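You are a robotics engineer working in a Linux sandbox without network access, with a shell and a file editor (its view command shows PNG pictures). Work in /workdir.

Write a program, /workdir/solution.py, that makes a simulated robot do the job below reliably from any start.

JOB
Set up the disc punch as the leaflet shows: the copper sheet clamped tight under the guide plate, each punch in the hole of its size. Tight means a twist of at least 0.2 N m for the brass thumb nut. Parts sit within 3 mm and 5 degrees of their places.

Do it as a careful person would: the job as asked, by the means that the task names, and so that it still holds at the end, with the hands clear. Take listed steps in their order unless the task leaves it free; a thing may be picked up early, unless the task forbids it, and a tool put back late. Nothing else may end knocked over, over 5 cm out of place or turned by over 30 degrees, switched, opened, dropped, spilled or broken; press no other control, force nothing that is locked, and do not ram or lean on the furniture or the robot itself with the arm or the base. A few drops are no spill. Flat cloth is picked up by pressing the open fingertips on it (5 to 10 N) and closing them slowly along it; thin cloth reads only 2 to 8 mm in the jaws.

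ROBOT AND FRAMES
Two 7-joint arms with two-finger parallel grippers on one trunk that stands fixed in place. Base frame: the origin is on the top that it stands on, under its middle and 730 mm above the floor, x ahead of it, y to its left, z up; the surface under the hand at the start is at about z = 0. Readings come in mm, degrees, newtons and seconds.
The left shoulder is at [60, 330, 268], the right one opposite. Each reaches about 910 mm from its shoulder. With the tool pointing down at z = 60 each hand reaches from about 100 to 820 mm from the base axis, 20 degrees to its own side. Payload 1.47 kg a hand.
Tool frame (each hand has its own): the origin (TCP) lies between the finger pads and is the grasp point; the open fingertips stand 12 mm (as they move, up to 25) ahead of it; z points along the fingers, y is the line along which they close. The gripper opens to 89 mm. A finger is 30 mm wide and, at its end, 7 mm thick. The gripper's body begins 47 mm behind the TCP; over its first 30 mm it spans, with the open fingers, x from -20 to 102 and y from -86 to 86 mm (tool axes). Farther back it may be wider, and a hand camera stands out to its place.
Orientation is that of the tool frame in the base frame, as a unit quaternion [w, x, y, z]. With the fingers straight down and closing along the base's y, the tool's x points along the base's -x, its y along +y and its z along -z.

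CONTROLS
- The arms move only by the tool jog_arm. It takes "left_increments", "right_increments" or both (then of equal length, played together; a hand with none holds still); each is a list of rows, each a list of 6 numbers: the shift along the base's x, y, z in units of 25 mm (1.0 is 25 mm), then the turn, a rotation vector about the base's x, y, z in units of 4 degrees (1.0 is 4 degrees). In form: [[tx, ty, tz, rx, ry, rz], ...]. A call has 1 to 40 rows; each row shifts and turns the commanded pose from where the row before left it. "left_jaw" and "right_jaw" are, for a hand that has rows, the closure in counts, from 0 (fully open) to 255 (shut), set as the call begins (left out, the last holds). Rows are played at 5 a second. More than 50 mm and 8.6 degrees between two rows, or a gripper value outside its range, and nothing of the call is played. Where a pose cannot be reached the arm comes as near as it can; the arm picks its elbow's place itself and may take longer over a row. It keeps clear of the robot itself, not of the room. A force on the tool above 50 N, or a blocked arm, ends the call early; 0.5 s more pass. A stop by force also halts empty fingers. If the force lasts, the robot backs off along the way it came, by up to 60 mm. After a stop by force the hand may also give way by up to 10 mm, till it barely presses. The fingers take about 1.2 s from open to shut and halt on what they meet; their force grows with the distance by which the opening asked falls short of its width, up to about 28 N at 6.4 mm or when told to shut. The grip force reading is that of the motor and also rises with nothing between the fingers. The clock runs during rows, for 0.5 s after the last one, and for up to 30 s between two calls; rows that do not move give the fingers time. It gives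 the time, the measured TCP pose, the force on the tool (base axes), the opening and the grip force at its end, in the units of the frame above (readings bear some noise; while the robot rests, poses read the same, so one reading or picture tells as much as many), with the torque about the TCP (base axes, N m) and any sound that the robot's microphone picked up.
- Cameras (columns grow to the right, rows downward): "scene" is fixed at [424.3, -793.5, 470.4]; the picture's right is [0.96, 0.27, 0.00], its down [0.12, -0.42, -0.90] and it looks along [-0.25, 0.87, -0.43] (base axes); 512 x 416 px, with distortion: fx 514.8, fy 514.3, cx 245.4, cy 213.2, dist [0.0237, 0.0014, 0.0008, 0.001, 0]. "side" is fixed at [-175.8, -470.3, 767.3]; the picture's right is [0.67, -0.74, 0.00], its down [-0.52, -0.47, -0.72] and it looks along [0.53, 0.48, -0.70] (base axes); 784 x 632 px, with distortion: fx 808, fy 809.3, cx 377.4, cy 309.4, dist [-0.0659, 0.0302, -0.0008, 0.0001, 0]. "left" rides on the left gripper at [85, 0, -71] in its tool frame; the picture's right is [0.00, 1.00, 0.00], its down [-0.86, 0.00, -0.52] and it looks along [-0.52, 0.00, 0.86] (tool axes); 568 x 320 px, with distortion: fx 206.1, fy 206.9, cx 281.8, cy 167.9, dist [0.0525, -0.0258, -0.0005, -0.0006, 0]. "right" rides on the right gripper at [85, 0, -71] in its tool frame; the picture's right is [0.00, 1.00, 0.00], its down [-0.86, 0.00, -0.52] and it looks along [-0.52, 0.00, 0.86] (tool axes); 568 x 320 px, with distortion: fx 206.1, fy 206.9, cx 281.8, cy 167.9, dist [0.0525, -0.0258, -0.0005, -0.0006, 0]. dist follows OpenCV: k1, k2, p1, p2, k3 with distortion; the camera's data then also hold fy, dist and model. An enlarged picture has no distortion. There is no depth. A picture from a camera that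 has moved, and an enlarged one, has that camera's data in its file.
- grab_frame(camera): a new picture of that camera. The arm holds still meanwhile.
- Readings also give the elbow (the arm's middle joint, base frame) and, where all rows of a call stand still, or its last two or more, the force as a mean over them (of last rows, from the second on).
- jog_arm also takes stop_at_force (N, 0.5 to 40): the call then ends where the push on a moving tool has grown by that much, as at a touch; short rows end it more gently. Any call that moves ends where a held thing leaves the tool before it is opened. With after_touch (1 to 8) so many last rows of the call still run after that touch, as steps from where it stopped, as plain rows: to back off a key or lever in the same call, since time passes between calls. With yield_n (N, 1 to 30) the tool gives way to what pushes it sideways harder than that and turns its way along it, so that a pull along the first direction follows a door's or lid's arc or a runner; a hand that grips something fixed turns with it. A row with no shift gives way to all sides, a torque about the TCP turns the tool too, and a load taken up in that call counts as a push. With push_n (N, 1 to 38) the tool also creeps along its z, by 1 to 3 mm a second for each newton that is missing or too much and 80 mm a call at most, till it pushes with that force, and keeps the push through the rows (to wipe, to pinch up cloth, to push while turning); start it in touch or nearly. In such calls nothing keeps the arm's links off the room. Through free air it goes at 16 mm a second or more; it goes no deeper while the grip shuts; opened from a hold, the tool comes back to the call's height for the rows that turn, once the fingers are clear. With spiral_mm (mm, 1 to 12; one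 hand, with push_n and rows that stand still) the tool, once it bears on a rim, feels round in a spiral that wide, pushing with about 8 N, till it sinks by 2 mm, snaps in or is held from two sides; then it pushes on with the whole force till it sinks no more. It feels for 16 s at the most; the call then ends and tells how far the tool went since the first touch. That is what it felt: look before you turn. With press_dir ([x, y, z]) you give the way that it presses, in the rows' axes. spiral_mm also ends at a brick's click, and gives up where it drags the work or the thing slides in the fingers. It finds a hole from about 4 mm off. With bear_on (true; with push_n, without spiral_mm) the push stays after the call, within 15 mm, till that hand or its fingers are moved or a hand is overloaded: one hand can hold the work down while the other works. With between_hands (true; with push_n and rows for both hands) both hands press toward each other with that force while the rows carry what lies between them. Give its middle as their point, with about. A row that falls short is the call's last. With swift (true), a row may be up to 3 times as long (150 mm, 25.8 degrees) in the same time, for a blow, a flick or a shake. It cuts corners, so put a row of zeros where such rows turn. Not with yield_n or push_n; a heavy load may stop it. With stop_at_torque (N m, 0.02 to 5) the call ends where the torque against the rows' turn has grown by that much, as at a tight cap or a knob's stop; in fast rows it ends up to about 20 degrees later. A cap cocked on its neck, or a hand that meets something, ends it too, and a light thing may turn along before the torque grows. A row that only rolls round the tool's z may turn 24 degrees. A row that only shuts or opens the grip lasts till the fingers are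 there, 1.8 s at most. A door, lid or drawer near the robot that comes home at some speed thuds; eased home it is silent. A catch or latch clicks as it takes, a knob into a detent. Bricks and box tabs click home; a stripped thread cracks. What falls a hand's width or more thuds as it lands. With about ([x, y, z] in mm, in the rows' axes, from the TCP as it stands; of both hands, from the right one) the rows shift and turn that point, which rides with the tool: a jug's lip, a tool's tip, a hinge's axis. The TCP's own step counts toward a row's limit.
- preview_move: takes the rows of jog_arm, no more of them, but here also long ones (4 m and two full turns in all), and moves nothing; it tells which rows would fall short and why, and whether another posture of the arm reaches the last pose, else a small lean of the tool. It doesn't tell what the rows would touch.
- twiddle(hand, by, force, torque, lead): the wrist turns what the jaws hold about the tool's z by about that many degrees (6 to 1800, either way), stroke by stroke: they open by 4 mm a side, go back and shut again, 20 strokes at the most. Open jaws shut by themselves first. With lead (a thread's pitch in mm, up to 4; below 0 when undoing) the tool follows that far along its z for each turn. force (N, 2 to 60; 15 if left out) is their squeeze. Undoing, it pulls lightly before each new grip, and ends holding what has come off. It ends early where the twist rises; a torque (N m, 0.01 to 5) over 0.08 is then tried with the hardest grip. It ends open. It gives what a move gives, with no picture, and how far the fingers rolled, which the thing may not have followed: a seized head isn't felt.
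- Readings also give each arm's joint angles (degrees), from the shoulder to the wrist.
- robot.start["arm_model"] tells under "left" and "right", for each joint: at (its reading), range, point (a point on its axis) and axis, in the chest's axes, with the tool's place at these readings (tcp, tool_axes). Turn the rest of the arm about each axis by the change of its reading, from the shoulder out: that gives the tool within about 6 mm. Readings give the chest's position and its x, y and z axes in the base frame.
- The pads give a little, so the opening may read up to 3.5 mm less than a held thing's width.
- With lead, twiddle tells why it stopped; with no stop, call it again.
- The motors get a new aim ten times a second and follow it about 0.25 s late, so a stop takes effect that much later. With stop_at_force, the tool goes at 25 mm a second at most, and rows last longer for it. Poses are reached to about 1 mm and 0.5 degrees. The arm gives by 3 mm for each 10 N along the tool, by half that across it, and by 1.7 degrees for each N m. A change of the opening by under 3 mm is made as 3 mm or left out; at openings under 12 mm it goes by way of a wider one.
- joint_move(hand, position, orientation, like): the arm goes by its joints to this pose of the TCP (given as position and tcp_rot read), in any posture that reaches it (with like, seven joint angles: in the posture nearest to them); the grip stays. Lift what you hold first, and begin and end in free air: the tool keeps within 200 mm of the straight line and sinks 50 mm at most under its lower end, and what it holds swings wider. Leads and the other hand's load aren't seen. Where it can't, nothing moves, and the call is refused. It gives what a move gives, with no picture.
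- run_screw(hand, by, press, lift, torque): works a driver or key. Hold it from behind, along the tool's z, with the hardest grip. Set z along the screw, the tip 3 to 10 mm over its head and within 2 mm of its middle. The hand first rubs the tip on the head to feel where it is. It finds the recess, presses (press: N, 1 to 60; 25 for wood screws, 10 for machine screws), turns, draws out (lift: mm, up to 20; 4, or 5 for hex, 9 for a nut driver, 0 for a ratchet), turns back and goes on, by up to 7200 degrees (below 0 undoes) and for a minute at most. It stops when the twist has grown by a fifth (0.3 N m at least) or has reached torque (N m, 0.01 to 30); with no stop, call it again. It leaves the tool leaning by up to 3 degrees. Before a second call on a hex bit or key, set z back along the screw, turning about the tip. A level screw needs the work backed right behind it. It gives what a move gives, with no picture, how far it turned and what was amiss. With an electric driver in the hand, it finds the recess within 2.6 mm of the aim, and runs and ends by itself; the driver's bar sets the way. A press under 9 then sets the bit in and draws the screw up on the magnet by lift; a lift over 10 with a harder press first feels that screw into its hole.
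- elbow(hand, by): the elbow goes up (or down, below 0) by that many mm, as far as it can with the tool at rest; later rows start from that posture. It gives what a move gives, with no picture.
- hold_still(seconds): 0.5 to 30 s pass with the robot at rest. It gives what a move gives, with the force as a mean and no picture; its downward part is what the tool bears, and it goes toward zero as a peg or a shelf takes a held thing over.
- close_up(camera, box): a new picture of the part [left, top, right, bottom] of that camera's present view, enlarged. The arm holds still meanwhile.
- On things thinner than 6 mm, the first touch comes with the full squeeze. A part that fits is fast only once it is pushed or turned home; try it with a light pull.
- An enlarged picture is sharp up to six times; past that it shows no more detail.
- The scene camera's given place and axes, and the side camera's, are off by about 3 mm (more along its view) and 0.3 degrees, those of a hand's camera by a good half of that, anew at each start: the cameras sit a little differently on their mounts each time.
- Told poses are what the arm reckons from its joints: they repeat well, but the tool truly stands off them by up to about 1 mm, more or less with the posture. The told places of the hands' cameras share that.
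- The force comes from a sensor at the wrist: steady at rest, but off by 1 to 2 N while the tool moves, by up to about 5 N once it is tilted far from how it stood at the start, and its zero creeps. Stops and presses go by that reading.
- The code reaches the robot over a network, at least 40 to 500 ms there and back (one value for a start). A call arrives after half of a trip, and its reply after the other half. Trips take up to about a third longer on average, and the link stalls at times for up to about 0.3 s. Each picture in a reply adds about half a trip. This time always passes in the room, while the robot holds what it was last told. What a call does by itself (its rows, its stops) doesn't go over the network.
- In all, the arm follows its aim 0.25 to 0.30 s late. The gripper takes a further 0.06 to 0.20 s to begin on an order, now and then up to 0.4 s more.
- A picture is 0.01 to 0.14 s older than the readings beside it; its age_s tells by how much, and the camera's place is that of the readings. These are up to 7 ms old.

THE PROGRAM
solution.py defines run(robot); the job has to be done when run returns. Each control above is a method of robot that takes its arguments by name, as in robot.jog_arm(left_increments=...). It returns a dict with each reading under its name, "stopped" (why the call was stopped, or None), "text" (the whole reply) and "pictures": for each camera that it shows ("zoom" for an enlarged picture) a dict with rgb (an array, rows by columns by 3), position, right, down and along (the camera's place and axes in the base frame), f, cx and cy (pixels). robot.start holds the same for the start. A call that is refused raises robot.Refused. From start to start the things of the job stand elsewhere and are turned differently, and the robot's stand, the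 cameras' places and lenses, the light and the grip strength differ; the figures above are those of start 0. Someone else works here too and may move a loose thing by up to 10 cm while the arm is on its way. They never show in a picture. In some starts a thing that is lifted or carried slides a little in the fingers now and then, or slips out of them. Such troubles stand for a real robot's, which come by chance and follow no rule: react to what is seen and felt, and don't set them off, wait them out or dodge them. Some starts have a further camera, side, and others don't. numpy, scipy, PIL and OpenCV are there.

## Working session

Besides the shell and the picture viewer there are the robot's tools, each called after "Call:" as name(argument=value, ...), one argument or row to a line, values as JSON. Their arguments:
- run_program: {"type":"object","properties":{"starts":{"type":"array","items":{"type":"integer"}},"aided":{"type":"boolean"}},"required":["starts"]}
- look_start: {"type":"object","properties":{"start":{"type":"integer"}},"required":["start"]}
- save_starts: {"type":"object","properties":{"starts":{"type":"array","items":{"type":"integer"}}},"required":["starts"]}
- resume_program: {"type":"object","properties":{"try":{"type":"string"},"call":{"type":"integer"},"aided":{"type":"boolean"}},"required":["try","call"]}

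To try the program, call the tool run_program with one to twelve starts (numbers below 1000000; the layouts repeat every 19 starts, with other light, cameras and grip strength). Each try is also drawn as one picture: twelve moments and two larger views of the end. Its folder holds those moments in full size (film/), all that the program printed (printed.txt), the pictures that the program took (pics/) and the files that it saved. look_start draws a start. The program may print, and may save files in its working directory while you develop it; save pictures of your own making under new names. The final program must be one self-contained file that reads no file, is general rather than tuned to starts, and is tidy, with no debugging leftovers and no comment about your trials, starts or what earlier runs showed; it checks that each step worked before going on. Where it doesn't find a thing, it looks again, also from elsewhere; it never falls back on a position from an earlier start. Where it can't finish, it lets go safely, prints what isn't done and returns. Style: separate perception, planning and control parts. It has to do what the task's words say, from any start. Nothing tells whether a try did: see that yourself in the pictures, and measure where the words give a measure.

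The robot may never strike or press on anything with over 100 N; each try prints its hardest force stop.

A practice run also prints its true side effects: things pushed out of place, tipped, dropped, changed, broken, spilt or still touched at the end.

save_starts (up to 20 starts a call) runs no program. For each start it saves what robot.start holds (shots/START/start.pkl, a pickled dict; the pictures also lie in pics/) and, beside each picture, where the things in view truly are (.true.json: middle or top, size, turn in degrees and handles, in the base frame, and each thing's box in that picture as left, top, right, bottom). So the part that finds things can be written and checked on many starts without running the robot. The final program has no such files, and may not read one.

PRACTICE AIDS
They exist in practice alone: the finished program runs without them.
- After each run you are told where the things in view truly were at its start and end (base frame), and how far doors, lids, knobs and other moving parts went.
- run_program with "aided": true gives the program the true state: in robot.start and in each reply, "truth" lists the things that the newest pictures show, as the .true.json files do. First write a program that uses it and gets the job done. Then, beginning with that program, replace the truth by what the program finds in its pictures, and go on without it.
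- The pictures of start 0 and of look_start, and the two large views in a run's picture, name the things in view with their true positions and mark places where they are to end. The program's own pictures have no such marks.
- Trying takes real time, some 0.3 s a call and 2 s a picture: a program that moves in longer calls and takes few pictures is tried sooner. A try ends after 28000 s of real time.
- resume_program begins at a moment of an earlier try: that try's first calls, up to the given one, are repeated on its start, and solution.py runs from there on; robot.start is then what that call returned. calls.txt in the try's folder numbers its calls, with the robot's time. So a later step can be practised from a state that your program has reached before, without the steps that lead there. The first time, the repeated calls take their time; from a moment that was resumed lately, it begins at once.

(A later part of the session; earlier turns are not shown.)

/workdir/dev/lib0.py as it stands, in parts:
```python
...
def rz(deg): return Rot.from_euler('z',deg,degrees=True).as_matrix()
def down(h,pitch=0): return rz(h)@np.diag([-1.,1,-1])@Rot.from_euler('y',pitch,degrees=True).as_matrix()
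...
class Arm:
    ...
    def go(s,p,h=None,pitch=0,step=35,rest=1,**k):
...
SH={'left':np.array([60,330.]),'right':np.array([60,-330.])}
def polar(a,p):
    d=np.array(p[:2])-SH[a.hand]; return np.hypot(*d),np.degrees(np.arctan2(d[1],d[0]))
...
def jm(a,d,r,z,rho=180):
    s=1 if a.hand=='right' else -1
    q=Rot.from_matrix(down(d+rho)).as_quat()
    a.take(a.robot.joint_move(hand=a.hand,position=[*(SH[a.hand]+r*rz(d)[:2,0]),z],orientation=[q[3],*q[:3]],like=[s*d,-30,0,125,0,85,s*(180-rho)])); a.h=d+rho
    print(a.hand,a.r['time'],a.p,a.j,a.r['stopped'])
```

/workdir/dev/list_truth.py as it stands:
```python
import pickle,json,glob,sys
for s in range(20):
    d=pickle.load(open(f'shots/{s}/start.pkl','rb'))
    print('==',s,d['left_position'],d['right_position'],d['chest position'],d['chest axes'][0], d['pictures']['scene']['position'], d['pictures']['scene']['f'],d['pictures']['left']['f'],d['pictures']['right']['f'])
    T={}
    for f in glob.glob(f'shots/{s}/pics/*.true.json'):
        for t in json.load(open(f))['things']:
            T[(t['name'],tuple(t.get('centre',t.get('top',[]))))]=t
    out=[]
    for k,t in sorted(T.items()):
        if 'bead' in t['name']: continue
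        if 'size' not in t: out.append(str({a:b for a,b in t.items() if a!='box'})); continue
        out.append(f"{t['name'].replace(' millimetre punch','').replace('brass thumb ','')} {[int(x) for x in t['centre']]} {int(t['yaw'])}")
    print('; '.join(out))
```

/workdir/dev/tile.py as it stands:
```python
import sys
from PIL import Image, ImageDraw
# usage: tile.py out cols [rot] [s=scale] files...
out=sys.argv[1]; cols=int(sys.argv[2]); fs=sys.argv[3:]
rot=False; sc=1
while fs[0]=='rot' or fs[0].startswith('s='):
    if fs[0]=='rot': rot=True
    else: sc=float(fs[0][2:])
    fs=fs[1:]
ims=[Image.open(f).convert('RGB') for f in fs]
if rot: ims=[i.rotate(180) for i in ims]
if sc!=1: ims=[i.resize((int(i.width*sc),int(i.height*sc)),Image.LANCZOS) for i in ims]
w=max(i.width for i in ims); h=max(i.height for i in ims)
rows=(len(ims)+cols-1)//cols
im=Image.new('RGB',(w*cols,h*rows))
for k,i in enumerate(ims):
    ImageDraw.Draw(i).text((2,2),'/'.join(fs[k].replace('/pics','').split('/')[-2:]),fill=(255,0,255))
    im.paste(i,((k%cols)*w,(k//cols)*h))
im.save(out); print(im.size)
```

```bash
cd /workdir; python dev/list_truth.py | cut -c1-900; python - <<'E'
import pickle
d=pickle.load(open('shots/1/start.pkl','rb'))
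import pprint
pprint.pprint(d['arm_model'],width=200,compact=True)
print(d.keys())
E
```

```text
== 0 [461.7, 32.5, 269.8] [384.1, -258.0, 294.1] [0.1, 0.1, 268.1] [1.0, 0.0004, 0.0] [ 424.3 -793.5  470.4] 514.8 206.1 206.1
nut [244, 17, 9] 138; nut [402, 156, 9] -3; copper sheet [225, 176, 17] -111; fourteen [275, -330, 35] -102; guide plate [318, 140, 21] -111; nineteen [227, -77, 30] -67; plate rest [271, 158, 8] -111; punch leaflet [532, -98, 133] -90; punch stand [302, -318, 10] -102; sixteen [199, -30, 30] -5; ten [283, -295, 35] -102; twelve [267, -365, 35] -102; twenty-five [402, -153, 30] 17; twenty-two [349, 20, 30] -137
== 1 [319.9, 26.1, 366.7] [478.7, -352.0, 277.9] [0.0, 0.1, 268.0] [1.0, 0.0004, 0.0] [476.1 725.1 502.9] 547.9 206.1 206.1
{'name': 'blue t-shirt', 'centre': [288.0, -548.0, 27.0], 'corners': [[183.0, -573.0, 7.0], [332.0, -649.0, 13.0], [355.0, -493.0, 6.0], [236.0, -474.0, 12.0]], 'top_z': 74.0, 'own_corners': [[337.0, -493.0, 39.0], [338.0, -644.0, 6.0], [192.0, -563.0, 5.0], [320.0, -474.0, 31.0]], 'lies_open': 0.25, 'neck': [333.0, -482.0, 6.0]}; nut [226, 41, 9] 95; nut [397, -117, 9] 32; copper sheet [279, 186, 17] -88; fourteen [339, -258, 35] -82; guide plate [379, 189, 21] -88; nineteen [190, -101, 30] -153; plate rest [329, 188, 8] -88; punch leaflet [532, -48, 133] -90; punch stand [360, -237, 10] -82; shirt tray [190, -556, 20] -90; sixteen [195, -148, 30] 14; ten [334, -222, 35] -82; twelve [344, -294, 35] -82; twenty-five [211, -55, 30] 80; twenty-two [253, -241, 30] -147
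== 2 [390.6, 36.2, 308.0] [449.0, -457.7, 320.4] [0.1, -0.2, 267.9] [1.0, 0.0004, 0.0] [357.6 741.3 379.9] 560.4 206.1 206.1
{'name': 'blue t-shirt', 'centre': [288.0, -548.0, 27.0], 'corners': [[183.0, -573.0, 7.0], [332.0, -649.0, 13.0], [355.0, -493.0, 6.0], [236.0, -474.0, 12.0]], 'top_z': 74.0, 'own_corners': [[337.0, -493.0, 39.0], [338.0, -644.0, 6.0], [192.0, -563.0, 5.0], [320.0, -474.0, 31.0]], 'lies_open': 0.25, 'neck': [333.0, -482.0, 6.0]}; nut [71, 73, 9] 17; nut [395, -261, 9] -96; copper sheet [275, 139, 17] -101; fourteen [231, -282, 35] -88; guide plate [373, 120, 21] -101; nineteen [104, -183, 30] 70; plate rest [324, 130, 8] -101; punch leaflet [532, -48, 133] -90; punch stand [254, -263, 10] -88; shirt tray [190, -556, 20] -90; sixteen [391, -69, 30] -53; ten [230, -246, 35] -88; twelve [232, -318, 35] -88; twenty-five [387, -118, 30] 84; twenty-two [202, -60, 30] -33
== 3 [462.2, 22.8, 323.1] [419.1, -331.1, 258.6] [-0.1, 0.1, 268.1] [1.0, 0.0, 0.0] [  55.4 -818.1  436.5] 531.3 206.1 206.1
{'name': 'blue t-shirt', 'centre': [388.0, -548.0, 27.0], 'corners': [[283.0, -573.0, 7.0], [432.0, -649.0, 13.0], [455.0, -493.0, 6.0], [335.0, -474.0, 12.0]], 'top_z': 74.0, 'own_corners': [[436.0, -493.0, 39.0], [438.0, -644.0, 6.0], [292.0, -563.0, 5.0], [419.0, -474.0, 31.0]], 'lies_open': 0.25, 'neck': [433.0, -482.0, 6.0]}; nut [193, -285, 9] 133; nut [343, 37, 9] -120; copper sheet [241, 154, 17] -81; fourteen [305, -272, 35] -90; guide plate [340, 169, 21] -81; nineteen [461, -317, 30] 74; plate rest [291, 162, 8] -81; punch leaflet [622, -133, 133] -89; punch stand [329, -254, 10] -90; shirt tray [290, -556, 20] -90; sixteen [491, -50, 30] -68; ten [305, -236, 35] -90; twelve [305, -308, 35] -90; twenty-five [340, -70, 30] -126; twenty-two [219, -71, 30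] 69
== 4 [383.3, 83.6, 308.4] [380.4, -263.0, 352.9] [-0.2, -0.1, 267.9] [1.0, 0.0004, 0.0] [333.7 741.8 335.4] 518.9 206.1 206.1
nut [134, -108, 9] -103; nut [377, 81, 9] -116; copper sheet [184, 202, 17] -122; fourteen [304, -307, 35] -80; guide plate [269, 150, 21] -122; nineteen [400, -65, 30] -77; plate rest [227, 176, 8] -122; punch leaflet [531, -32, 133] -91; punch stand [324, -285, 10] -80; sixteen [173, 54, 30] -75; ten [297, -272, 35] -80; twelve [310, -342, 35] -80; twenty-five [197, -126, 30] 25; twenty-two [104, -28, 30] -32
== 5 [384.6, 75.4, 335.0] [398.2, -322.6, 272.3] [0.1, 0.1, 268.0] [1.0, 0.0004, 0.0] [ 174.8 -791.2  537.8] 554.1 206.1 206.1
{'name': 'blue t-shirt', 'centre': [388.0, -548.0, 27.0], 'corners': [[283.0, -573.0, 7.0], [432.0, -649.0, 13.0], [455.0, -493.0, 6.0], [336.0, -474.0, 12.0]], 'top_z': 74.0, 'own_corners': [[437.0, -493.0, 39.0], [438.0, -644.0, 6.0], [292.0, -563.0, 5.0], [420.0, -474.0, 31.0]], 'lies_open': 0.25, 'neck': [433.0, -482.0, 6.0]}; nut [243, -242, 9] -173; nut [330, -21, 9] 75; copper sheet [304, 188, 17] -66; fourteen [354, -281, 35] -90; guide plate [396, 228, 21] -66; nineteen [268, -110, 30] 3; plate rest [350, 208, 8] -66; punch leaflet [580, -134, 133] -86; punch stand [378, -263, 10] -90; shirt tray [290, -556, 20] -90; sixteen [445, -188, 30] 110; ten [354, -245, 35] -90; twelve [354, -317, 35] -90; twenty-five [227, -175, 30] 171; twenty-two [343, -70, 30] 108
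== 6 [319.3, -26.3, 366.3] [68.8, -730.5, 339.3] [-0.0, 0.1, 268.0] [1.0, 0.0004, 0.0] [  432.5 -1166.2   432. ] 535.4 206.1 206.1
{'name': 'blue t-shirt', 'centre': [338.0, -648.0, 27.0], 'corners': [[234.0, -673.0, 7.0], [382.0, -749.0, 13.0], [405.0, -593.0, 6.0], [286.0, -574.0, 12.0]], 'top_z': 74.0, 'own_corners': [[387.0, -593.0, 39.0], [388.0, -744.0, 6.0], [242.0, -663.0, 5.0], [370.0, -574.0, 31.0]], 'lies_open': 0.25, 'neck': [383.0, -582.0, 6.0]}; nut [225, -110, 9] 92; nut [286, -248, 9] -91; copper sheet [276, 67, 17] -77; fourteen [297, -399, 35] -89; guide plate [374, 89, 21] -77; nineteen [407, -345, 30] -22; plate rest [325, 78, 8] -77; punch leaflet [572, -231, 133] -89; {'name': 'purple t-shirt', 'centre': [147.0, -665.0, 24.0], 'corners': [[58.0, -712.0, 6.0], [171.0, -775.0, 26.0], [186.0, -556.0, 15.0], [130.0, -544.0, 25.0]], 'top_z': 59.0, 'own_corners': [[102.0, -643.0, 5.0], [134.0, -647.0, 6.0], [85.0, -634.0, 7.0], [177.0, -719.0, 5.0]], 'lies_open': 0.28, 'neck': [154.0, -596.0, 6.0]}; 
== 7 [390.2, 36.1, 290.9] [389.1, -332.1, 281.4] [0.0, -0.1, 268.1] [1.0, 0.0004, 0.0] [ 34.6 692.4 511.5] 546.3 206.1 206.1
{'name': 'blue t-shirt', 'centre': [388.0, -548.0, 27.0], 'corners': [[283.0, -573.0, 7.0], [432.0, -649.0, 13.0], [455.0, -493.0, 6.0], [336.0, -474.0, 12.0]], 'top_z': 74.0, 'own_corners': [[437.0, -493.0, 39.0], [438.0, -644.0, 6.0], [292.0, -563.0, 5.0], [420.0, -474.0, 31.0]], 'lies_open': 0.25, 'neck': [433.0, -482.0, 6.0]}; nut [250, -38, 9] -84; nut [509, 190, 9] -81; copper sheet [305, 189, 17] -117; fourteen [341, -282, 35] -96; guide plate [394, 143, 21] -117; nineteen [466, -220, 30] 163; plate rest [350, 166, 8] -117; punch leaflet [613, -97, 133] -92; punch stand [367, -267, 10] -96; shirt tray [290, -556, 20] -90; sixteen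 [312, -89, 30] 1; ten [345, -246, 35] -96; twelve [337, -318, 35] -96; twenty-five [252, -85, 30] -144; twenty-two [230, -227, 30] 151
== 8 [462.7, 4.4, 315.4] [434.9, -462.8, 358.9] [0.1, -0.0, 267.9] [1.0, 0.0004, 0.0] [376.7 759.3 559.7] 526.7 206.1 206.1
{'name': 'blue t-shirt', 'centre': [288.0, -548.0, 27.0], 'corners': [[183.0, -573.0, 7.0], [332.0, -649.0, 13.0], [355.0, -493.0, 6.0], [236.0, -474.0, 12.0]], 'top_z': 74.0, 'own_corners': [[337.0, -493.0, 39.0], [338.0, -644.0, 6.0], [192.0, -563.0, 5.0], [320.0, -474.0, 31.0]], 'lies_open': 0.25, 'neck': [333.0, -482.0, 6.0]}; nut [201, 25, 9] 110; nut [202, -39, 9] 171; copper sheet [210, 194, 17] -82; fourteen [295, -268, 35] -98; guide plate [309, 208, 21] -82; nineteen [197, -302, 30] 130; plate rest [259, 201, 8] -82; punch leaflet [516, -64, 133] -86; punch stand [322, -253, 10] -98; shirt tray [190, -556, 20] -90; sixteen [186, -140, 30] 34; ten [300, -232, 35] -98; twelve [290, -303, 35] -98; twenty-five [86, -71, 30] 170; twenty-two [82, -203, 30] -26
== 9 [386.4, 61.0, 328.2] [426.9, -372.9, 318.8] [0.1, -0.2, 268.1] [1.0, 0.0004, 0.0] [-25.8 706.4 341.1] 572.7 206.1 206.1
{'name': 'blue t-shirt', 'centre': [388.0, -548.0, 27.0], 'corners': [[283.0, -573.0, 7.0], [432.0, -649.0, 13.0], [455.0, -493.0, 6.0], [336.0, -474.0, 12.0]], 'top_z': 74.0, 'own_corners': [[437.0, -493.0, 39.0], [438.0, -644.0, 6.0], [292.0, -563.0, 5.0], [420.0, -474.0, 31.0]], 'lies_open': 0.25, 'neck': [433.0, -482.0, 6.0]}; nut [282, -27, 9] 41; nut [461, 124, 9] 103; copper sheet [271, 152, 17] -67; fourteen [433, -307, 35] -81; guide plate [363, 190, 21] -67; nineteen [335, -145, 30] -43; plate rest [317, 171, 8] -67; punch leaflet [632, -48, 133] -90; punch stand [454, -285, 10] -81; shirt tray [290, -556, 20] -90; sixteen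 [304, -75, 30] -119; ten [428, -271, 35] -81; twelve [439, -343, 35] -81; twenty-five [478, -149, 30] 160; twenty-two [218, -127, 30] 14
== 10 [388.7, 50.1, 311.1] [373.5, -273.0, 347.1] [0.2, 0.2, 268.1] [1.0, 0.0004, 0.0] [154.6 763.3 353.1] 572.7 206.1 206.1
{'name': 'blue t-shirt', 'centre': [388.0, -548.0, 27.0], 'corners': [[283.0, -573.0, 7.0], [432.0, -649.0, 13.0], [455.0, -493.0, 6.0], [336.0, -474.0, 12.0]], 'top_z': 74.0, 'own_corners': [[437.0, -493.0, 39.0], [438.0, -644.0, 6.0], [292.0, -563.0, 5.0], [420.0, -474.0, 31.0]], 'lies_open': 0.25, 'neck': [433.0, -482.0, 6.0]}; nut [279, -6, 9] -86; nut [423, 94, 9] -30; copper sheet [215, 132, 17] -64; fourteen [234, -256, 35] -97; guide plate [305, 175, 21] -64; nineteen [470, -29, 30] -157; plate rest [260, 154, 8] -64; punch leaflet [602, -73, 133] -92; punch stand [260, -241, 10] -97; sixteen [229, -16, 30] 153; ten [239, -220, 35] -97; twelve [230, -292, 35] -97; twenty-five [402, -328, 30] -135; twenty-two [343, -134, 30] -78
== 11 [319.3, -25.3, 366.7] [378.0, -551.0, 333.7] [-0.1, -0.0, 268.1] [1.0, 0.0, 0.0] [  430.  -1022.2   360.2] 572.7 206.1 206.1
{'name': 'blue t-shirt', 'centre': [238.0, -548.0, 27.0], 'corners': [[133.0, -573.0, 7.0], [282.0, -649.0, 13.0], [305.0, -493.0, 6.0], [185.0, -474.0, 12.0]], 'top_z': 74.0, 'own_corners': [[286.0, -493.0, 39.0], [288.0, -644.0, 6.0], [142.0, -563.0, 5.0], [269.0, -474.0, 31.0]], 'lies_open': 0.25, 'neck': [283.0, -482.0, 6.0]}; nut [83, -131, 9] 167; nut [346, -336, 9] -13; copper sheet [162, 174, 17] -82; fourteen [206, -321, 35] -85; guide plate [261, 188, 21] -82; nineteen [161, -51, 30] -96; plate rest [211, 181, 8] -82; punch leaflet [482, -48, 133] -90; punch stand [228, -301, 10] -85; shirt tray [140, -556, 20] -90; sixteen [344, -113, 30] -92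; ten [203, -285, 35] -85; twelve [209, -357, 35] -85; twenty-five [204, -167, 30] -25; twenty-two [143, -276, 30] -152
== 12 [462.5, 10.1, 307.7] [359.1, -291.6, 339.8] [-0.1, -0.1, 268.0] [1.0, 0.0004, 0.0] [  68.5 -786.7  425.3] 540.0 206.1 206.1
{'name': 'blue t-shirt', 'centre': [288.0, -548.0, 27.0], 'corners': [[183.0, -573.0, 7.0], [332.0, -649.0, 13.0], [355.0, -493.0, 6.0], [236.0, -474.0, 12.0]], 'top_z': 74.0, 'own_corners': [[337.0, -493.0, 39.0], [338.0, -644.0, 6.0], [192.0, -563.0, 5.0], [320.0, -474.0, 31.0]], 'lies_open': 0.25, 'neck': [333.0, -482.0, 6.0]}; nut [175, -60, 9] 172; nut [213, -119, 9] 154; copper sheet [262, 185, 17] -91; fourteen [239, -275, 35] -90; guide plate [362, 183, 21] -91; nineteen [368, -136, 30] -13; plate rest [312, 184, 8] -91; punch leaflet [521, -34, 133] -88; punch stand [263, -257, 10] -90; sixteen [187, 136, 30] -52; ten [239, -239, 35] -90; twelve [239, -311, 35] -90; twenty-five [201, 69, 30] -47; twenty-two [127, -246, 30] 68
== 13 [462.4, -19.8, 342.0] [68.1, -730.1, 366.4] [-0.0, -0.0, 268.1] [1.0, 0.0004, 0.0] [-697.2  598.7  562.2] 572.7 206.1 206.1
{'name': 'blue t-shirt', 'centre': [238.0, -648.0, 27.0], 'corners': [[134.0, -673.0, 7.0], [282.0, -749.0, 13.0], [305.0, -593.0, 6.0], [186.0, -574.0, 12.0]], 'top_z': 74.0, 'own_corners': [[287.0, -593.0, 39.0], [288.0, -744.0, 6.0], [142.0, -663.0, 5.0], [270.0, -574.0, 31.0]], 'lies_open': 0.25, 'neck': [283.0, -582.0, 6.0]}; nut [39, -98, 9] -167; nut [163, -127, 9] 96; copper sheet [132, 65, 17] -79; fourteen [280, -374, 35] -66; guide plate [230, 84, 21] -79; nineteen [172, -446, 30] -130; plate rest [181, 75, 8] -79; punch leaflet [482, -148, 133] -90; {'name': 'purple t-shirt', 'centre': [47.0, -665.0, 24.0], 'corners': [[-42.0, -712.0, 6.0], [71.0, -775.0,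 26.0], [86.0, -556.0, 15.0], [30.0, -544.0, 25.0]], 'top_z': 59.0, 'own_corners': [[2.0, -643.0, 5.0], [34.0, -647.0, 6.0], [-15.0, -634.0, 7.0], [77.0, -719.0, 5.0]], 'lies_open': 0.28, 'neck': [54.0, -596.0, 6.0]}; shirt t
== 14 [534.7, -15.3, 258.5] [346.9, -360.2, 339.0] [0.1, -0.2, 267.9] [1.0, 0.0004, 0.0] [112.4 728.7 416.1] 487.3 206.1 206.1
{'name': 'blue t-shirt', 'centre': [388.0, -548.0, 27.0], 'corners': [[283.0, -573.0, 7.0], [432.0, -649.0, 13.0], [455.0, -493.0, 6.0], [336.0, -474.0, 12.0]], 'top_z': 74.0, 'own_corners': [[437.0, -493.0, 39.0], [438.0, -644.0, 6.0], [292.0, -563.0, 5.0], [420.0, -474.0, 31.0]], 'lies_open': 0.25, 'neck': [433.0, -482.0, 6.0]}; nut [294, 46, 9] 150; nut [299, -328, 9] -55; copper sheet [307, 224, 17] -101; fourteen [372, -287, 35] -87; guide plate [406, 206, 21] -101; nineteen [571, -226, 30] -73; plate rest [357, 215, 8] -101; punch leaflet [572, 42, 133] -89; punch stand [395, -268, 10] -87; shirt tray [290, -556, 20] -90; sixteen [516, -260, 30] -34; ten [370, -251, 35] -87; twelve [374, -323, 35] -87; twenty-five [283, -189, 30] 135; twenty-two [185, -230, 30] 70
== 15 [461.9, -26.4, 279.1] [406.4, -431.5, 336.9] [-0.1, -0.0, 268.0] [1.0, 0.0004, 0.0] [ 237.  -916.2  422.5] 462.2 206.1 206.1
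{'name': 'blue t-shirt', 'centre': [388.0, -548.0, 27.0], 'corners': [[283.0, -573.0, 7.0], [432.0, -649.0, 13.0], [455.0, -493.0, 6.0], [336.0, -474.0, 12.0]], 'top_z': 74.0, 'own_corners': [[437.0, -493.0, 39.0], [438.0, -644.0, 6.0], [292.0, -563.0, 5.0], [420.0, -474.0, 31.0]], 'lies_open': 0.25, 'neck': [433.0, -482.0, 6.0]}; nut [255, -330, 9] 86; nut [342, 27, 9] 106; copper sheet [240, 156, 17] -89; fourteen [369, -283, 35] -88; guide plate [340, 158, 21] -89; nineteen [198, -351, 30] 131; plate rest [290, 157, 8] -89; punch leaflet [632, -48, 133] -90; punch stand [392, -265, 10] -88; shirt tray [290, -556, 20] -90; sixteen [241, 5, 30] 178; ten [368, -248, 35] -88; twelve [370, -319, 35] -88; twenty-five [479, -310, 30] 180; twenty-two [477, -177, 30] 83
== 16 [318.0, -35.0, 366.0] [444.4, -448.1, 264.1] [-0.2, -0.1, 267.9] [1.0, 0.0004, 0.0] [133.5 733.  369.9] 567.5 206.1 206.1
{'name': 'blue t-shirt', 'centre': [388.0, -598.0, 27.0], 'corners': [[284.0, -623.0, 7.0], [432.0, -699.0, 13.0], [455.0, -543.0, 6.0], [336.0, -524.0, 12.0]], 'top_z': 74.0, 'own_corners': [[437.0, -543.0, 39.0], [438.0, -694.0, 6.0], [292.0, -613.0, 5.0], [420.0, -524.0, 31.0]], 'lies_open': 0.25, 'neck': [433.0, -532.0, 6.0]}; nut [253, -165, 9] -140; nut [295, -40, 9] 150; copper sheet [360, 147, 17] -94; fourteen [431, -351, 35] -81; guide plate [460, 141, 21] -94; nineteen [366, -354, 30] -123; plate rest [410, 144, 8] -94; punch stand [452, -329, 10] -81; {'name': 'purple t-shirt', 'centre': [197.0, -615.0, 24.0], 'corners': [[108.0, -662.0, 6.0], [221.0, -725.0, 26.0], [236.0, -506.0, 15.0], [180.0, -494.0, 25.0]], 'top_z': 59.0, 'own_corners': [[152.0, -593.0, 5.0], [184.0, -597.0, 6.0], [135.0, -584.0, 7.0], [227.0, -669.0, 5.0]], 'lies_open': 0.28, 'neck': [204.0, -546.0, 6.0
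== 17 [462.7, 17.1, 348.7] [347.3, -305.9, 363.9] [0.1, -0.0, 267.8] [1.0, 0.0004, 0.0] [   9.  -744.5  434.8] 572.7 206.1 206.1
{'name': 'blue t-shirt', 'centre': [388.0, -548.0, 27.0], 'corners': [[283.0, -573.0, 7.0], [432.0, -649.0, 13.0], [455.0, -493.0, 6.0], [336.0, -474.0, 12.0]], 'top_z': 74.0, 'own_corners': [[437.0, -493.0, 39.0], [438.0, -644.0, 6.0], [292.0, -563.0, 5.0], [420.0, -474.0, 31.0]], 'lies_open': 0.25, 'neck': [433.0, -482.0, 6.0]}; nut [132, 50, 9] -108; nut [229, -254, 9] 35; copper sheet [309, 145, 17] -73; fourteen [350, -288, 35] -85; guide plate [405, 173, 21] -73; nineteen [464, -197, 30] 123; plate rest [357, 159, 8] -73; punch leaflet [597, -107, 133] -92; punch stand [373, -268, 10] -85; shirt tray [290, -556, 20] -90; sixteen [311, -38, 30] -60; ten [347, -252, 35] -85; twelve [354, -324, 35] -85; twenty-five [320, -107, 30] -41; twenty-two [331, 21, 30] -158
== 18 [389.2, 37.9, 299.7] [335.8, -318.6, 366.5] [-0.1, -0.2, 268.0] [1.0, 0.0004, 0.0] [101.5 659.3 494.7] 551.1 206.1 206.1
{'name': 'blue t-shirt', 'centre': [388.0, -548.0, 27.0], 'corners': [[283.0, -573.0, 7.0], [432.0, -649.0, 13.0], [455.0, -493.0, 6.0], [336.0, -474.0, 12.0]], 'top_z': 74.0, 'own_corners': [[437.0, -493.0, 39.0], [438.0, -644.0, 6.0], [292.0, -563.0, 5.0], [420.0, -474.0, 31.0]], 'lies_open': 0.25, 'neck': [433.0, -482.0, 6.0]}; nut [134, 22, 9] -59; nut [273, -45, 9] 20; copper sheet [335, 125, 17] -94; fourteen [306, -251, 35] -102; guide plate [434, 117, 21] -94; nineteen [498, -364, 30] -112; plate rest [385, 121, 8] -94; punch leaflet [609, 1, 133] -97; punch stand [333, -238, 10] -102; sixteen [205, -341, 30] -39; ten [313, -216, 35] -102; twelve [299, -286, 35] -102; twenty-five [369, -75, 30] 113; twenty-two [556, -335, 30] -67
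== 19 [390.0, 38.5, 297.2] [377.1, -268.2, 357.5] [0.0, -0.1, 267.9] [1.0, 0.0004, 0.0] [194.4 683.4 485.3] 470.9 206.1 206.1
nut [244, 17, 9] 138; nut [402, 156, 9] -3; copper sheet [225, 176, 17] -111; fourteen [275, -330, 35] -102; guide plate [318, 140, 21] -111; nineteen [227, -77, 30] -67; plate rest [271, 158, 8] -111; punch leaflet [532, -98, 133] -90; punch stand [302, -318, 10] -102; sixteen [199, -30, 30] -5; ten [283, -295, 35] -102; twelve [267, -365, 35] -102; twenty-five [402, -153, 30] 17; twenty-two [349, 20, 30] -137
{'left': {'at': [30.1, -15.53, 16.32, 109.57, 4.25, 85.3, -134.44],
          'axis': [[0.0, 0.0, -1.0], [0.5015, 0.8651, 0.0], [0.2317, -0.1343, -0.9635], [0.7156, 0.6944, 0.0753], [-0.6985, 0.7111, 0.0805], [0.7135, 0.7007, 0.0014], [-0.002, 0.0001, 1.0]],
          'point': [[60.0, 330.0, 0.0], [60.0, 330.0, 0.0], [-7.9, 369.4, 282.3], [26.7, 332.2, 295.8], [266.1, 80.2, 345.3], [266.1, 80.2, 345.3], [319.6, 25.9, 248.4]],
          'range': [[-175.0, 175.0], [-116.0, 118.0], [-175.0, 175.0], [-3.0, 181.0], [-175.0, 175.0], [-95.0, 178.0], [-175.0, 175.0]],
          'slides': [False, False, False, False, False, False, False],
          'tcp': [319.9, 25.9, 98.6],
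          'tool_axes': [[-1.0, -0.0007, -0.002], [-0.0007, 1.0, -0.0001], [0.002, -0.0001, -1.0]]},
 'right': {'at': [71.7, -29.45, -62.13, 119.43, -26.54, 76.76, -160.6],
           'axis': [[0.0, 0.0, 1.0], [-0.9494, 0.314, 0.0], [-0.1544, -0.4668, 0.8708], [-0.202, 0.8777, 0.4346], [0.9182, 0.3241, -0.2277], [-0.333, 0.9429, -0.0005], [0.0014, -0.0001, -1.0]],
           'point': [[60.0, -330.0, 0.0], [60.0, -330.0, 0.0], [14.8, -466.8, 255.2], [65.5, -461.0, 267.2], [406.4, -377.4, 256.8], [406.4, -377.4, 256.8], [478.2, -352.1, 159.9]],
           'range': [[-175.0, 175.0], [-116.0, 118.0], [-175.0, 175.0], [-3.0, 181.0], [-175.0, 175.0], [-95.0, 178.0], [-175.0, 175.0]],
           'slides': [False, False, False, False, False, False, False],
           'tcp': [478.4, -352.1, 10.1],
           'tool_axes': [[-1.0, -0.001, -0.0014], [-0.001, 1.0, -0.0001], [0.0014, -0.0001, -1.0]]}}
dict_keys(['stopped', 'text', 'time', 'left_position', 'left_tcp_rot', 'left_wrist_force', 'left_torque', 'left_gripper_width', 'left_grip_force', 'left_joint angles', 'left_elbow', 'right_position', 'right_tcp_rot', 'right_wrist_force', 'right_torque', 'right_gripper_width', 'right_grip_force', 'right_joint angles', 'right_elbow', 'chest position', 'chest axes', 'pictures', 'arm_model'])
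```

View /workdir/start0/pics/000_side.png

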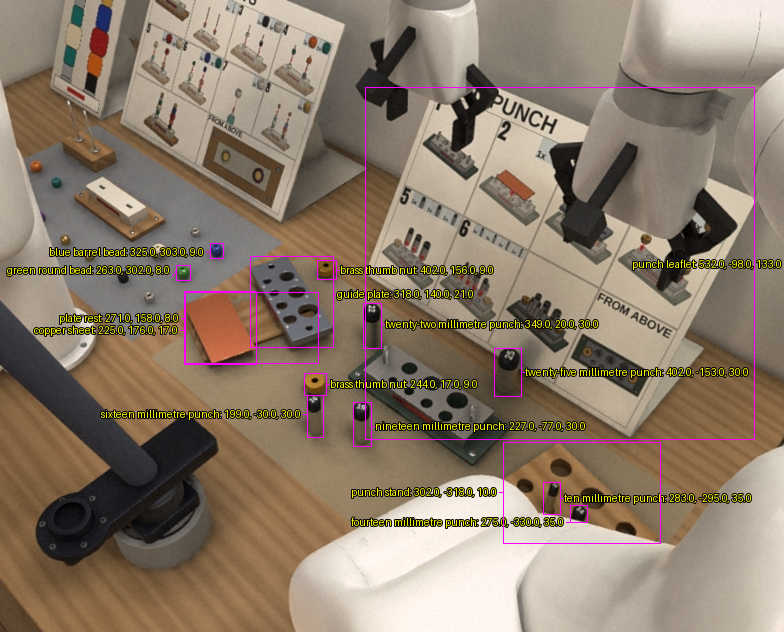

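```bash
cd /workdir; python dev/tile.py v/a.png 2 shots/11/pics/*left.png shots/11/pics/*right.png shots/13/pics/*left.png shots/8/pics/*left.png shots/13/pics/*scene.png shots/8/pics/*scene.png; ls shots/13/pics shots/11/pics; cat runs/010_start9/printed.txt | cut -c1-250 | head -30
```

```text
(1136, 1248)
shots/11/pics:
000_left.json
000_left.png
000_left.true.json
000_right.json
000_right.png
000_right.true.json
000_scene.json
000_scene.png
000_scene.true.json
000_side.json
000_side.png
000_side.true.json

shots/13/pics:
000_left.json
000_left.png
000_left.true.json
000_right.json
000_right.png
000_right.true.json
000_scene.json
000_scene.png
000_scene.true.json
000_side.json
000_side.png
000_side.true.json
left 6.7 [370.9 111.8 380.3] [31.8, -18.1, 2.6, 110.3, 0.7, 87.8, -0.5] None
right 10.7 [ 314.9 -584.2  379.9] [-42.8, -21.9, -1.6, 113.6, -0.6, 88.4, 0.6] None
(120, -261) l 594  a7 a7 a6 a6 a7 a7 a7 a7 a7 a7 a7 a7
(104, -183) l 514  a8 a7 a8 a7 a7 a7 a8 a8 a7 a8 a8 a8
(82, -203) l 533  a7 a7 a7 a6 a6 a7 a7 a7 a7 a7 a7 a7
(197, -302) l 646  a8 a7 a7 a8 a8 a8 a8 a8 a8 a8 a8 a8
(143, -276) l 611  a7 a7 a6 a7 a7 a7 a7 a7 a7 a7 a7 a7
(209, -357) l 702  a8 a7 a8 a9 a9 a9 a9 a9 a9 a9 a9 a8
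(127, -246) l 579  a7 a7 a6 a6 a7 a7 a7 a7 a7 a7 a7 a7
(172, -446) l 784  x7 x7 x7 x7 x7 x7 x7 x7 x7 x7 x7 x7
right 35.0 [  61.5 -690.2  379.6] [-86.9, -22.0, -2.2, 113.7, -0.9, 88.2, 1.0] None
(120, -261) l 594  a7 a7 a7 a7 a7 a7 a7 a7 a7 a7 a7 a7
(104, -183) l 514  a8+ a8+ a8+ a8+ a8 a8 a8+ a8+ a8+ a8+ a8+ a8+
(82, -203) l 533  a8 a8 a8 a8 a7 a7 a8 a8 a7 a7 a8 a8
(197, -302) l 646  a8 a8 a7 a7 a8 a8 a7 a8 a8 a8 a8 a8
(143, -276) l 611  a7 a7 a7 a7 a7 a7 a7 a7 a7 a7 a7 a7
(209, -357) l 702  a8 a7 a7 a7 a8 a7 a8 a8 a8 a8 a8 a8
(127, -246) l 579  a7 a7 a7 a7 a7 a7 a7 a7 a7 a7 a7 a7
(172, -446) l 784  a6 a6 x7 x7 a7 a7 x7 x7 x7 x7 x7 x7
left 59.5 [314.7 584.7 380.2] [-43.4, -21.9, -1.2, 113.5, -0.5, 88.3, 0.4] None
right 62.9 [ 389.9 -330.8  380.2] [-0.2, -27.5, 0.1, 117.9, 0.0, 89.7, 0.0] None
(120, -261) r 91  b7 b7 b7 b7 b7 b7 b8 b7 b7 b7 b7 b7
(172, -446) r 161  b8 x9+ ok ok ok ok ok ok ok ok ok b8
(104, -183) r 153  b8 x9+ x9+ x9+ x9+ x9+ x9+ x9+ x9+ x9+ x9+ b8
(82, -203) r 128  b8 x9+ b8 b8 x9+ b9+ b9+ x9+ b8 b8 x9+ b8
(197, -302) r 139  b8 x9+ b8 b8 x9+ x9+ x9+ x9+ b8 b9 x9+ b8
(143, -276) r 99  b7 b7 b7 b7 b8 b8 b8 b8 b7 b7 b8 b7
(203, -285) r 149  b8 x9+ b9 b9 x9+ x9+ x9+ x9+ b9 b9 x9+ b8
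(209, -357) r 151  b8 x9+ b9 b9 x9+ x9+ x9+ x9+ b9 b9 x9+ b8
(127, -246) r 107  b7 b8 b7 b8 b8 b8 b8 b8 b8 b7 b8 b8
```

View /workdir/v/a.png

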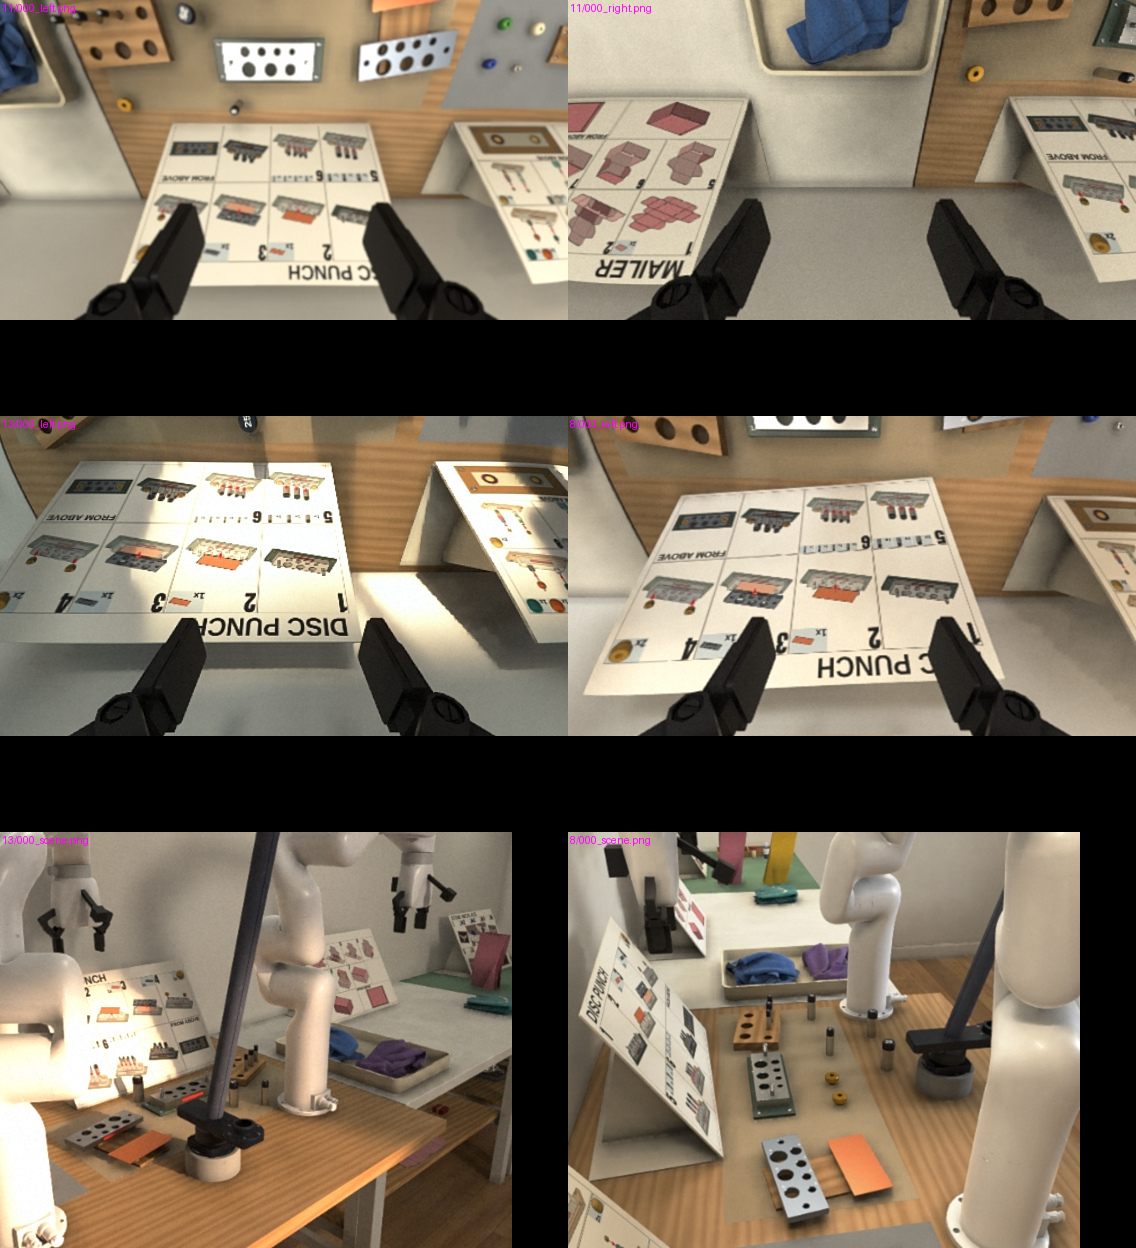

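```bash
cd /workdir; cat dev/lib0.py - > solution.py <<'E'
import re
def route(a,p,h,pitch,zt):
    r0,d0=polar(a,a.p); r1,d1=polar(a,p)
    rho0=a.h-d0; j=180+a.j[6]*(1 if a.hand=='left' else -1); rho0+=360*round((j-rho0)/360)
    rho1=(h-d1)%360
    P=[(a.p,a.R)]
    for t in np.linspace(0,1,7)[1:]:
        r=r0+(r1-r0)*t; d=d0+(d1-d0)*t
        P.append((np.r_[SH[a.hand]+r*rz(d)[:2,0],a.p[2]+(zt-a.p[2])*t],down(d+rho0+(rho1-rho0)*t,pitch*t)))
    P.append((np.array(p,float),P[-1][1]))
    return [[float(x) for x in (*((q[0]-p[0])/25),*(Rot.from_matrix(q[1]@p[1].T).as_rotvec(degrees=True)/4))] for p,q in zip(P,P[1:])]
def code(robot,a,p,h,pitch):
    t=robot.preview_move(**{a.hand+'_increments':route(a,p,h,pitch,170)})['text']
    if 'every row' in t: return 'ok '
    m=re.search(r'row (\d+) \(([^)]*)',t); w=m.group(2)
    return ('b' if 'body' in w else 'a' if 'other arm' in w else 'x')+m.group(1)+' '
def run(robot):
    L=Arm(robot,'left'); R=Arm(robot,'right')
    for a in (L,R): a.go([*a.p[:2],380])
    jm(L,45,360,380); jm(R,0,330,300)
    for p in [(120,-261),(82,-203),(203,-285)]:
        for pitch in (-25,-12,12,25,40):
            d=polar(R,p)[1]
            print(p,'R',pitch,''.join(code(robot,R,[*p,60],d+rho,pitch) for rho in ((120,150,180,210,240) if pitch<0 else (300,320,340,20,40,60))))
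    jm(R,-90,360,380); jm(R,-160,330,380); jm(L,-40,400,300)
    for p in [(120,-261),(82,-203),(203,-285),(209,-357)]:
        for pitch in (-25,-12,0,12,25):
            d=polar(R,p)[1]
            print(p,'L',pitch,''.join(code(robot,L,[*p,60],d+rho,pitch) for rho in ((130,160,200,230) if pitch<=0 else (310,0,50))))
E
```

```text
(no output)
```

Call:
run_program(
  starts=[9],
  aided=true,
)

```text
start 9: the program crashed; ended at 11 s after 5 calls; force stops 0; side effects: none; picture: runs/011_start9/film.png
truly, at the start (base frame, mm): copper sheet middle [271.0, 152.0, 17.0], turned -67.0 degrees; guide plate middle [363.0, 190.0, 21.0], turned -67.0 degrees; ten millimetre punch middle [428.0, -271.0, 35.0], turned -81.0 degrees; twelve millimetre punch middle [439.0, -343.0, 35.0], turned -81.0 degrees; fourteen millimetre punch middle [433.0, -307.0, 35.0], turned -81.0 degrees; sixteen millimetre punch middle [304.0, -75.0, 30.0], turned -119.0 degrees; nineteen millimetre punch middle [335.0, -145.0, 30.0], turned -43.0 degrees; twenty-two millimetre punch middle [218.0, -127.0, 30.0], turned 14.0 degrees; twenty-five millimetre punch middle [478.0, -149.0, 30.0], turned 160.0 degrees; brass thumb nut middle [282.0, -27.0, 9.0], turned 41.0 degrees; brass thumb nut middle [461.0, 124.0, 9.0], turned 103.0 degrees; punch stand middle [454.0, -285.0, 10.0], turned -81.0 degrees; blue t-shirt middle [388.0, -548.0, 27.0], its own corners (two of the hem, then the upper outer ends) [[437.0, -493.0, 39.0], [438.0, -644.0, 6.0], [292.0, -563.0, 5.0], [420.0, -474.0, 31.0]], the middle of its top edge [433.0, -482.0, 6.0], 25% lying open; plate rest middle [317.0, 171.0, 8.0], turned -67.0 degrees; punch leaflet middle [632.0, -48.0, 133.0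], turned -90.0 degrees; shirt tray middle [290.0, -556.0, 20.0], turned -90.0 degrees
truly, at the end (base frame, mm): copper sheet middle [271.0, 152.0, 17.0], turned -67.0 degrees; guide plate middle [363.0, 190.0, 21.0], turned -67.0 degrees; ten millimetre punch middle [428.0, -271.0, 35.0], turned -81.0 degrees; twelve millimetre punch middle [439.0, -343.0, 35.0], turned -81.0 degrees; fourteen millimetre punch middle [433.0, -307.0, 35.0], turned -81.0 degrees; sixteen millimetre punch middle [304.0, -75.0, 30.0], turned -119.0 degrees; nineteen millimetre punch middle [335.0, -145.0, 30.0], turned -43.0 degrees; twenty-two millimetre punch middle [218.0, -127.0, 30.0], turned 14.0 degrees; twenty-five millimetre punch middle [478.0, -149.0, 30.0], turned 160.0 degrees; brass thumb nut middle [282.0, -27.0, 9.0], turned 41.0 degrees; brass thumb nut middle [461.0, 124.0, 9.0], turned 103.0 degrees; punch stand middle [454.0, -285.0, 10.0], turned -81.0 degrees; blue t-shirt middle [388.0, -548.0, 27.0], its own corners (two of the hem, then the upper outer ends) [[437.0, -493.0, 39.0], [438.0, -644.0, 6.0], [292.0, -563.0, 5.0], [420.0, -474.0, 31.0]], the middle of its top edge [433.0, -482.0, 6.0], 25% lying open; gold end ball middle [290.0, 542.0, 7.0], turned -90.0 degrees; pendant bar middle [443.0, 688.0, 53.0], turned -90.0 degrees; shirt tray middle [290.0, -556.0, 20.0], turned -90.0 degrees
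left 6.7 [314.1 584.7 380.1] [-42.8, -22.0, -1.8, 113.7, -0.5, 88.2, 0.4] None
right 10.7 [ 389.9 -330.4  299.7] [4.4, -29.5, -3.5, 132.6, -1.9, 76.7, 1.8] None
Traceback (most recent call last):
  File "solution.py", line 89, in run
    print(p,'R',pitch,''.join(code(robot,R,[*p,60],d+rho,pitch) for rho in ((120,150,180,210,240) if pitch<0 else (300,320,340,20,40,60))))
                      ~~~~~~~^^^^^^^^^^^^^^^^^^^^^^^^^^^^^^^^^^^^^^^^^^^^^^^^^^^^^^^^^^^^^^^^^^^^^^^^^^^^^^^^^^^^^^^^^^^^^^^^^^^^^^^^^^^^^
  File "solution.py", line 89, in <genexpr>
    print(p,'R',pitch,''.join(code(robot,R,[*p,60],d+rho,pitch) for rho in ((120,150,180,210,240) if pitch<0 else (300,320,340,20,40,60))))
                              ~~~~^^^^^^^^^^^^^^^^^^^^^^^^^^^^^
  File "solution.py", line 80, in code
    m=re.search(r'row (\d+) \(([^)]*)',t); w=m.group(2)
                                             ^^^^^^^
AttributeError: 'NoneType' object has no attribute 'group'
```

```bash
cd /workdir; python - <<'E'
s=open('solution.py').read()
s=s.replace("m=re.search(r'row (\\d+) \\(([^)]*)',t); w=m.group(2)","m=re.search(r'rows? (\\d+)[^(]*\\(?([^)]*)',t); w=m.group(2)")
open('solution.py','w').write(s)
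E
grep -n "re.search" solution.py
```

```text
80:    m=re.search(r'rows? (\d+)[^(]*\(?([^)]*)',t); w=m.group(2)
```

Call:
run_program(
  starts=[9],
  aided=true,
)

```text
start 9: the program ran to its end; ended at 50 s after 163 calls; force stops 0; side effects: none; picture: runs/012_start9/film.png
truly, at the start (base frame, mm): copper sheet middle [271.0, 152.0, 17.0], turned -67.0 degrees; guide plate middle [363.0, 190.0, 21.0], turned -67.0 degrees; ten millimetre punch middle [428.0, -271.0, 35.0], turned -81.0 degrees; twelve millimetre punch middle [439.0, -343.0, 35.0], turned -81.0 degrees; fourteen millimetre punch middle [433.0, -307.0, 35.0], turned -81.0 degrees; sixteen millimetre punch middle [304.0, -75.0, 30.0], turned -119.0 degrees; nineteen millimetre punch middle [335.0, -145.0, 30.0], turned -43.0 degrees; twenty-two millimetre punch middle [218.0, -127.0, 30.0], turned 14.0 degrees; twenty-five millimetre punch middle [478.0, -149.0, 30.0], turned 160.0 degrees; brass thumb nut middle [282.0, -27.0, 9.0], turned 41.0 degrees; brass thumb nut middle [461.0, 124.0, 9.0], turned 103.0 degrees; punch stand middle [454.0, -285.0, 10.0], turned -81.0 degrees; blue t-shirt middle [388.0, -548.0, 27.0], its own corners (two of the hem, then the upper outer ends) [[437.0, -493.0, 39.0], [438.0, -644.0, 6.0], [292.0, -563.0, 5.0], [420.0, -474.0, 31.0]], the middle of its top edge [433.0, -482.0, 6.0], 25% lying open; plate rest middle [317.0, 171.0, 8.0], turned -67.0 degrees; punch leaflet middle [632.0, -48.0, 133.0], turned -90.0 degrees; shirt tray middle [290.0, -556.0, 20.0], turned -90.0 degrees
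truly, at the end (base frame, mm): copper sheet middle [271.0, 152.0, 17.0], turned -67.0 degrees; guide plate middle [363.0, 190.0, 21.0], turned -67.0 degrees; ten millimetre punch middle [428.0, -271.0, 35.0], turned -81.0 degrees; twelve millimetre punch middle [439.0, -343.0, 35.0], turned -81.0 degrees; fourteen millimetre punch middle [433.0, -307.0, 35.0], turned -81.0 degrees; sixteen millimetre punch middle [304.0, -75.0, 30.0], turned -119.0 degrees; nineteen millimetre punch middle [335.0, -145.0, 30.0], turned -43.0 degrees; twenty-two millimetre punch middle [218.0, -127.0, 30.0], turned 14.0 degrees; twenty-five millimetre punch middle [478.0, -149.0, 30.0], turned 160.0 degrees; brass thumb nut middle [282.0, -27.0, 9.0], turned 41.0 degrees; brass thumb nut middle [461.0, 124.0, 9.0], turned 103.0 degrees; plate rest middle [317.0, 171.0, 8.0], turned -67.0 degrees; punch leaflet middle [632.0, -48.0, 133.0], turned -90.0 degrees; green round bead middle [363.0, 352.0, 8.0], turned -90.0 degrees; blue barrel bead middle [425.0, 353.0, 9.0], turned -90.0 degrees; silver spacer bead middle [301.0, 348.0, 5.0], turned -90.0 degrees
left 6.7 [313.9 584.6 380.4] [-43.6, -22.1, -1.2, 113.7, -0.3, 88.2, 0.4] None
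right 10.7 [ 389.6 -329.8  300.1] [3.8, -29.3, -2.9, 132.4, -1.6, 76.8, 1.7] None
(120, -261) R -25 b6 b6 ok b6 b6 
(120, -261) R -12 b6 b6 b6 b6 b6 
(120, -261) R 12 b5 b6 b6 b6 b6 b5 
(120, -261) R 25 b5 b6 b6 b6 b6 b5 
(120, -261) R 40 b6 b6 b6 b6 b6 b6 
(82, -203) R -25 ok ok ok ok ok 
(82, -203) R -12 ok ok ok ok ok 
(82, -203) R 12 ok ok b6 b6 b6 x7 
(82, -203) R 25 ok ok b7 b7 ok ok 
(82, -203) R 40 ok ok ok ok ok ok 
(203, -285) R -25 ok ok ok ok ok 
(203, -285) R -12 ok ok ok ok ok 
(203, -285) R 12 ok ok b7 b7 ok ok 
(203, -285) R 25 ok ok ok ok ok ok 
(203, -285) R 40 ok ok ok ok ok ok 
right 30.4 [  59.8 -690.4  379.8] [-87.2, -21.6, -2.2, 113.3, -0.8, 88.6, 0.9] None
right 32.8 [-249.7 -442.6  379.6] [-154.9, -27.7, -3.7, 118.1, -1.7, 89.6, 1.9] None
left 35.3 [365.9  72.4 300.1] [29.2, -15.4, 9.6, 120.8, 2.6, 74.7, -2.2] None
(120, -261) L -25 a6 b7 a6 a6 
(120, -261) L -12 a6 a6 a6 a6 
(120, -261) L 0 a6 a6 a6 a6 
(120, -261) L 12 a6 a6 a6 
(120, -261) L 25 a6 a6 a6 
(82, -203) L -25 ok ok ok ok 
(82, -203) L -12 ok ok ok ok 
(82, -203) L 0 a6 a6 a6 a6 
(82, -203) L 12 ok a6 ok 
(82, -203) L 25 ok a6 ok 
(203, -285) L -25 x6 ok ok ok 
(203, -285) L -12 ok ok ok ok 
(203, -285) L 0 a6 a6 a6 a6 
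(203, -285) L 12 ok a6 ok 
(203, -285) L 25 x6 ok ok 
(209, -357) L -25 x5 x5 ok ok 
(209, -357) L -12 x6 x6 ok ok 
(209, -357) L 0 a6 a6 a6 a6 
(209, -357) L 12 x6 x6 a6 
(209, -357) L 25 x5 x6 a6
```

```bash
cd /workdir
mkdir -p src; cat dev/lib0.py - > solution.py <<'E'
def run(robot):
    L=Arm(robot,'left'); R=Arm(robot,'right'); log=[]
    for a in (L,R): a.go([*a.p[:2],380])
    jm(L,45,360,380); jm(R,0,330,380,270)
    def snap(a,x):
        s=1 if a.hand=='left' else -1
        c=282+s*(x-300)*206/343
        for box in ([c-192,0,c+192,200],[c-192,0,c+8,200],[c-8,0,c+192,200]):
            r=robot.close_up(camera=a.hand,box=[int(b) for b in box]); log.append((a.hand,r['pictures']['zoom'],r.get('truth')))
    for x,y in [(300,-380),(400,-300),(270,-220),(400,-140),(270,-60),(400,20)]:
        R.go([x,y-85,330],-90); snap(R,x); print(R.p,R.j,R.r['stopped'])
    jm(R,-70,360,380); jm(L,-20,330,380,110)
    for x,y in [(270,150),(400,70),(260,-10),(400,-90),(280,-170)]:
        L.go([x,y+85,330],90); snap(L,x); print(L.p,L.j,L.r['stopped'])
    print([l[1]['rgb'].shape for l in log[:3]])
    pickle.dump(log,open('log.pkl','wb'))
E
```

```text
(no output)
```

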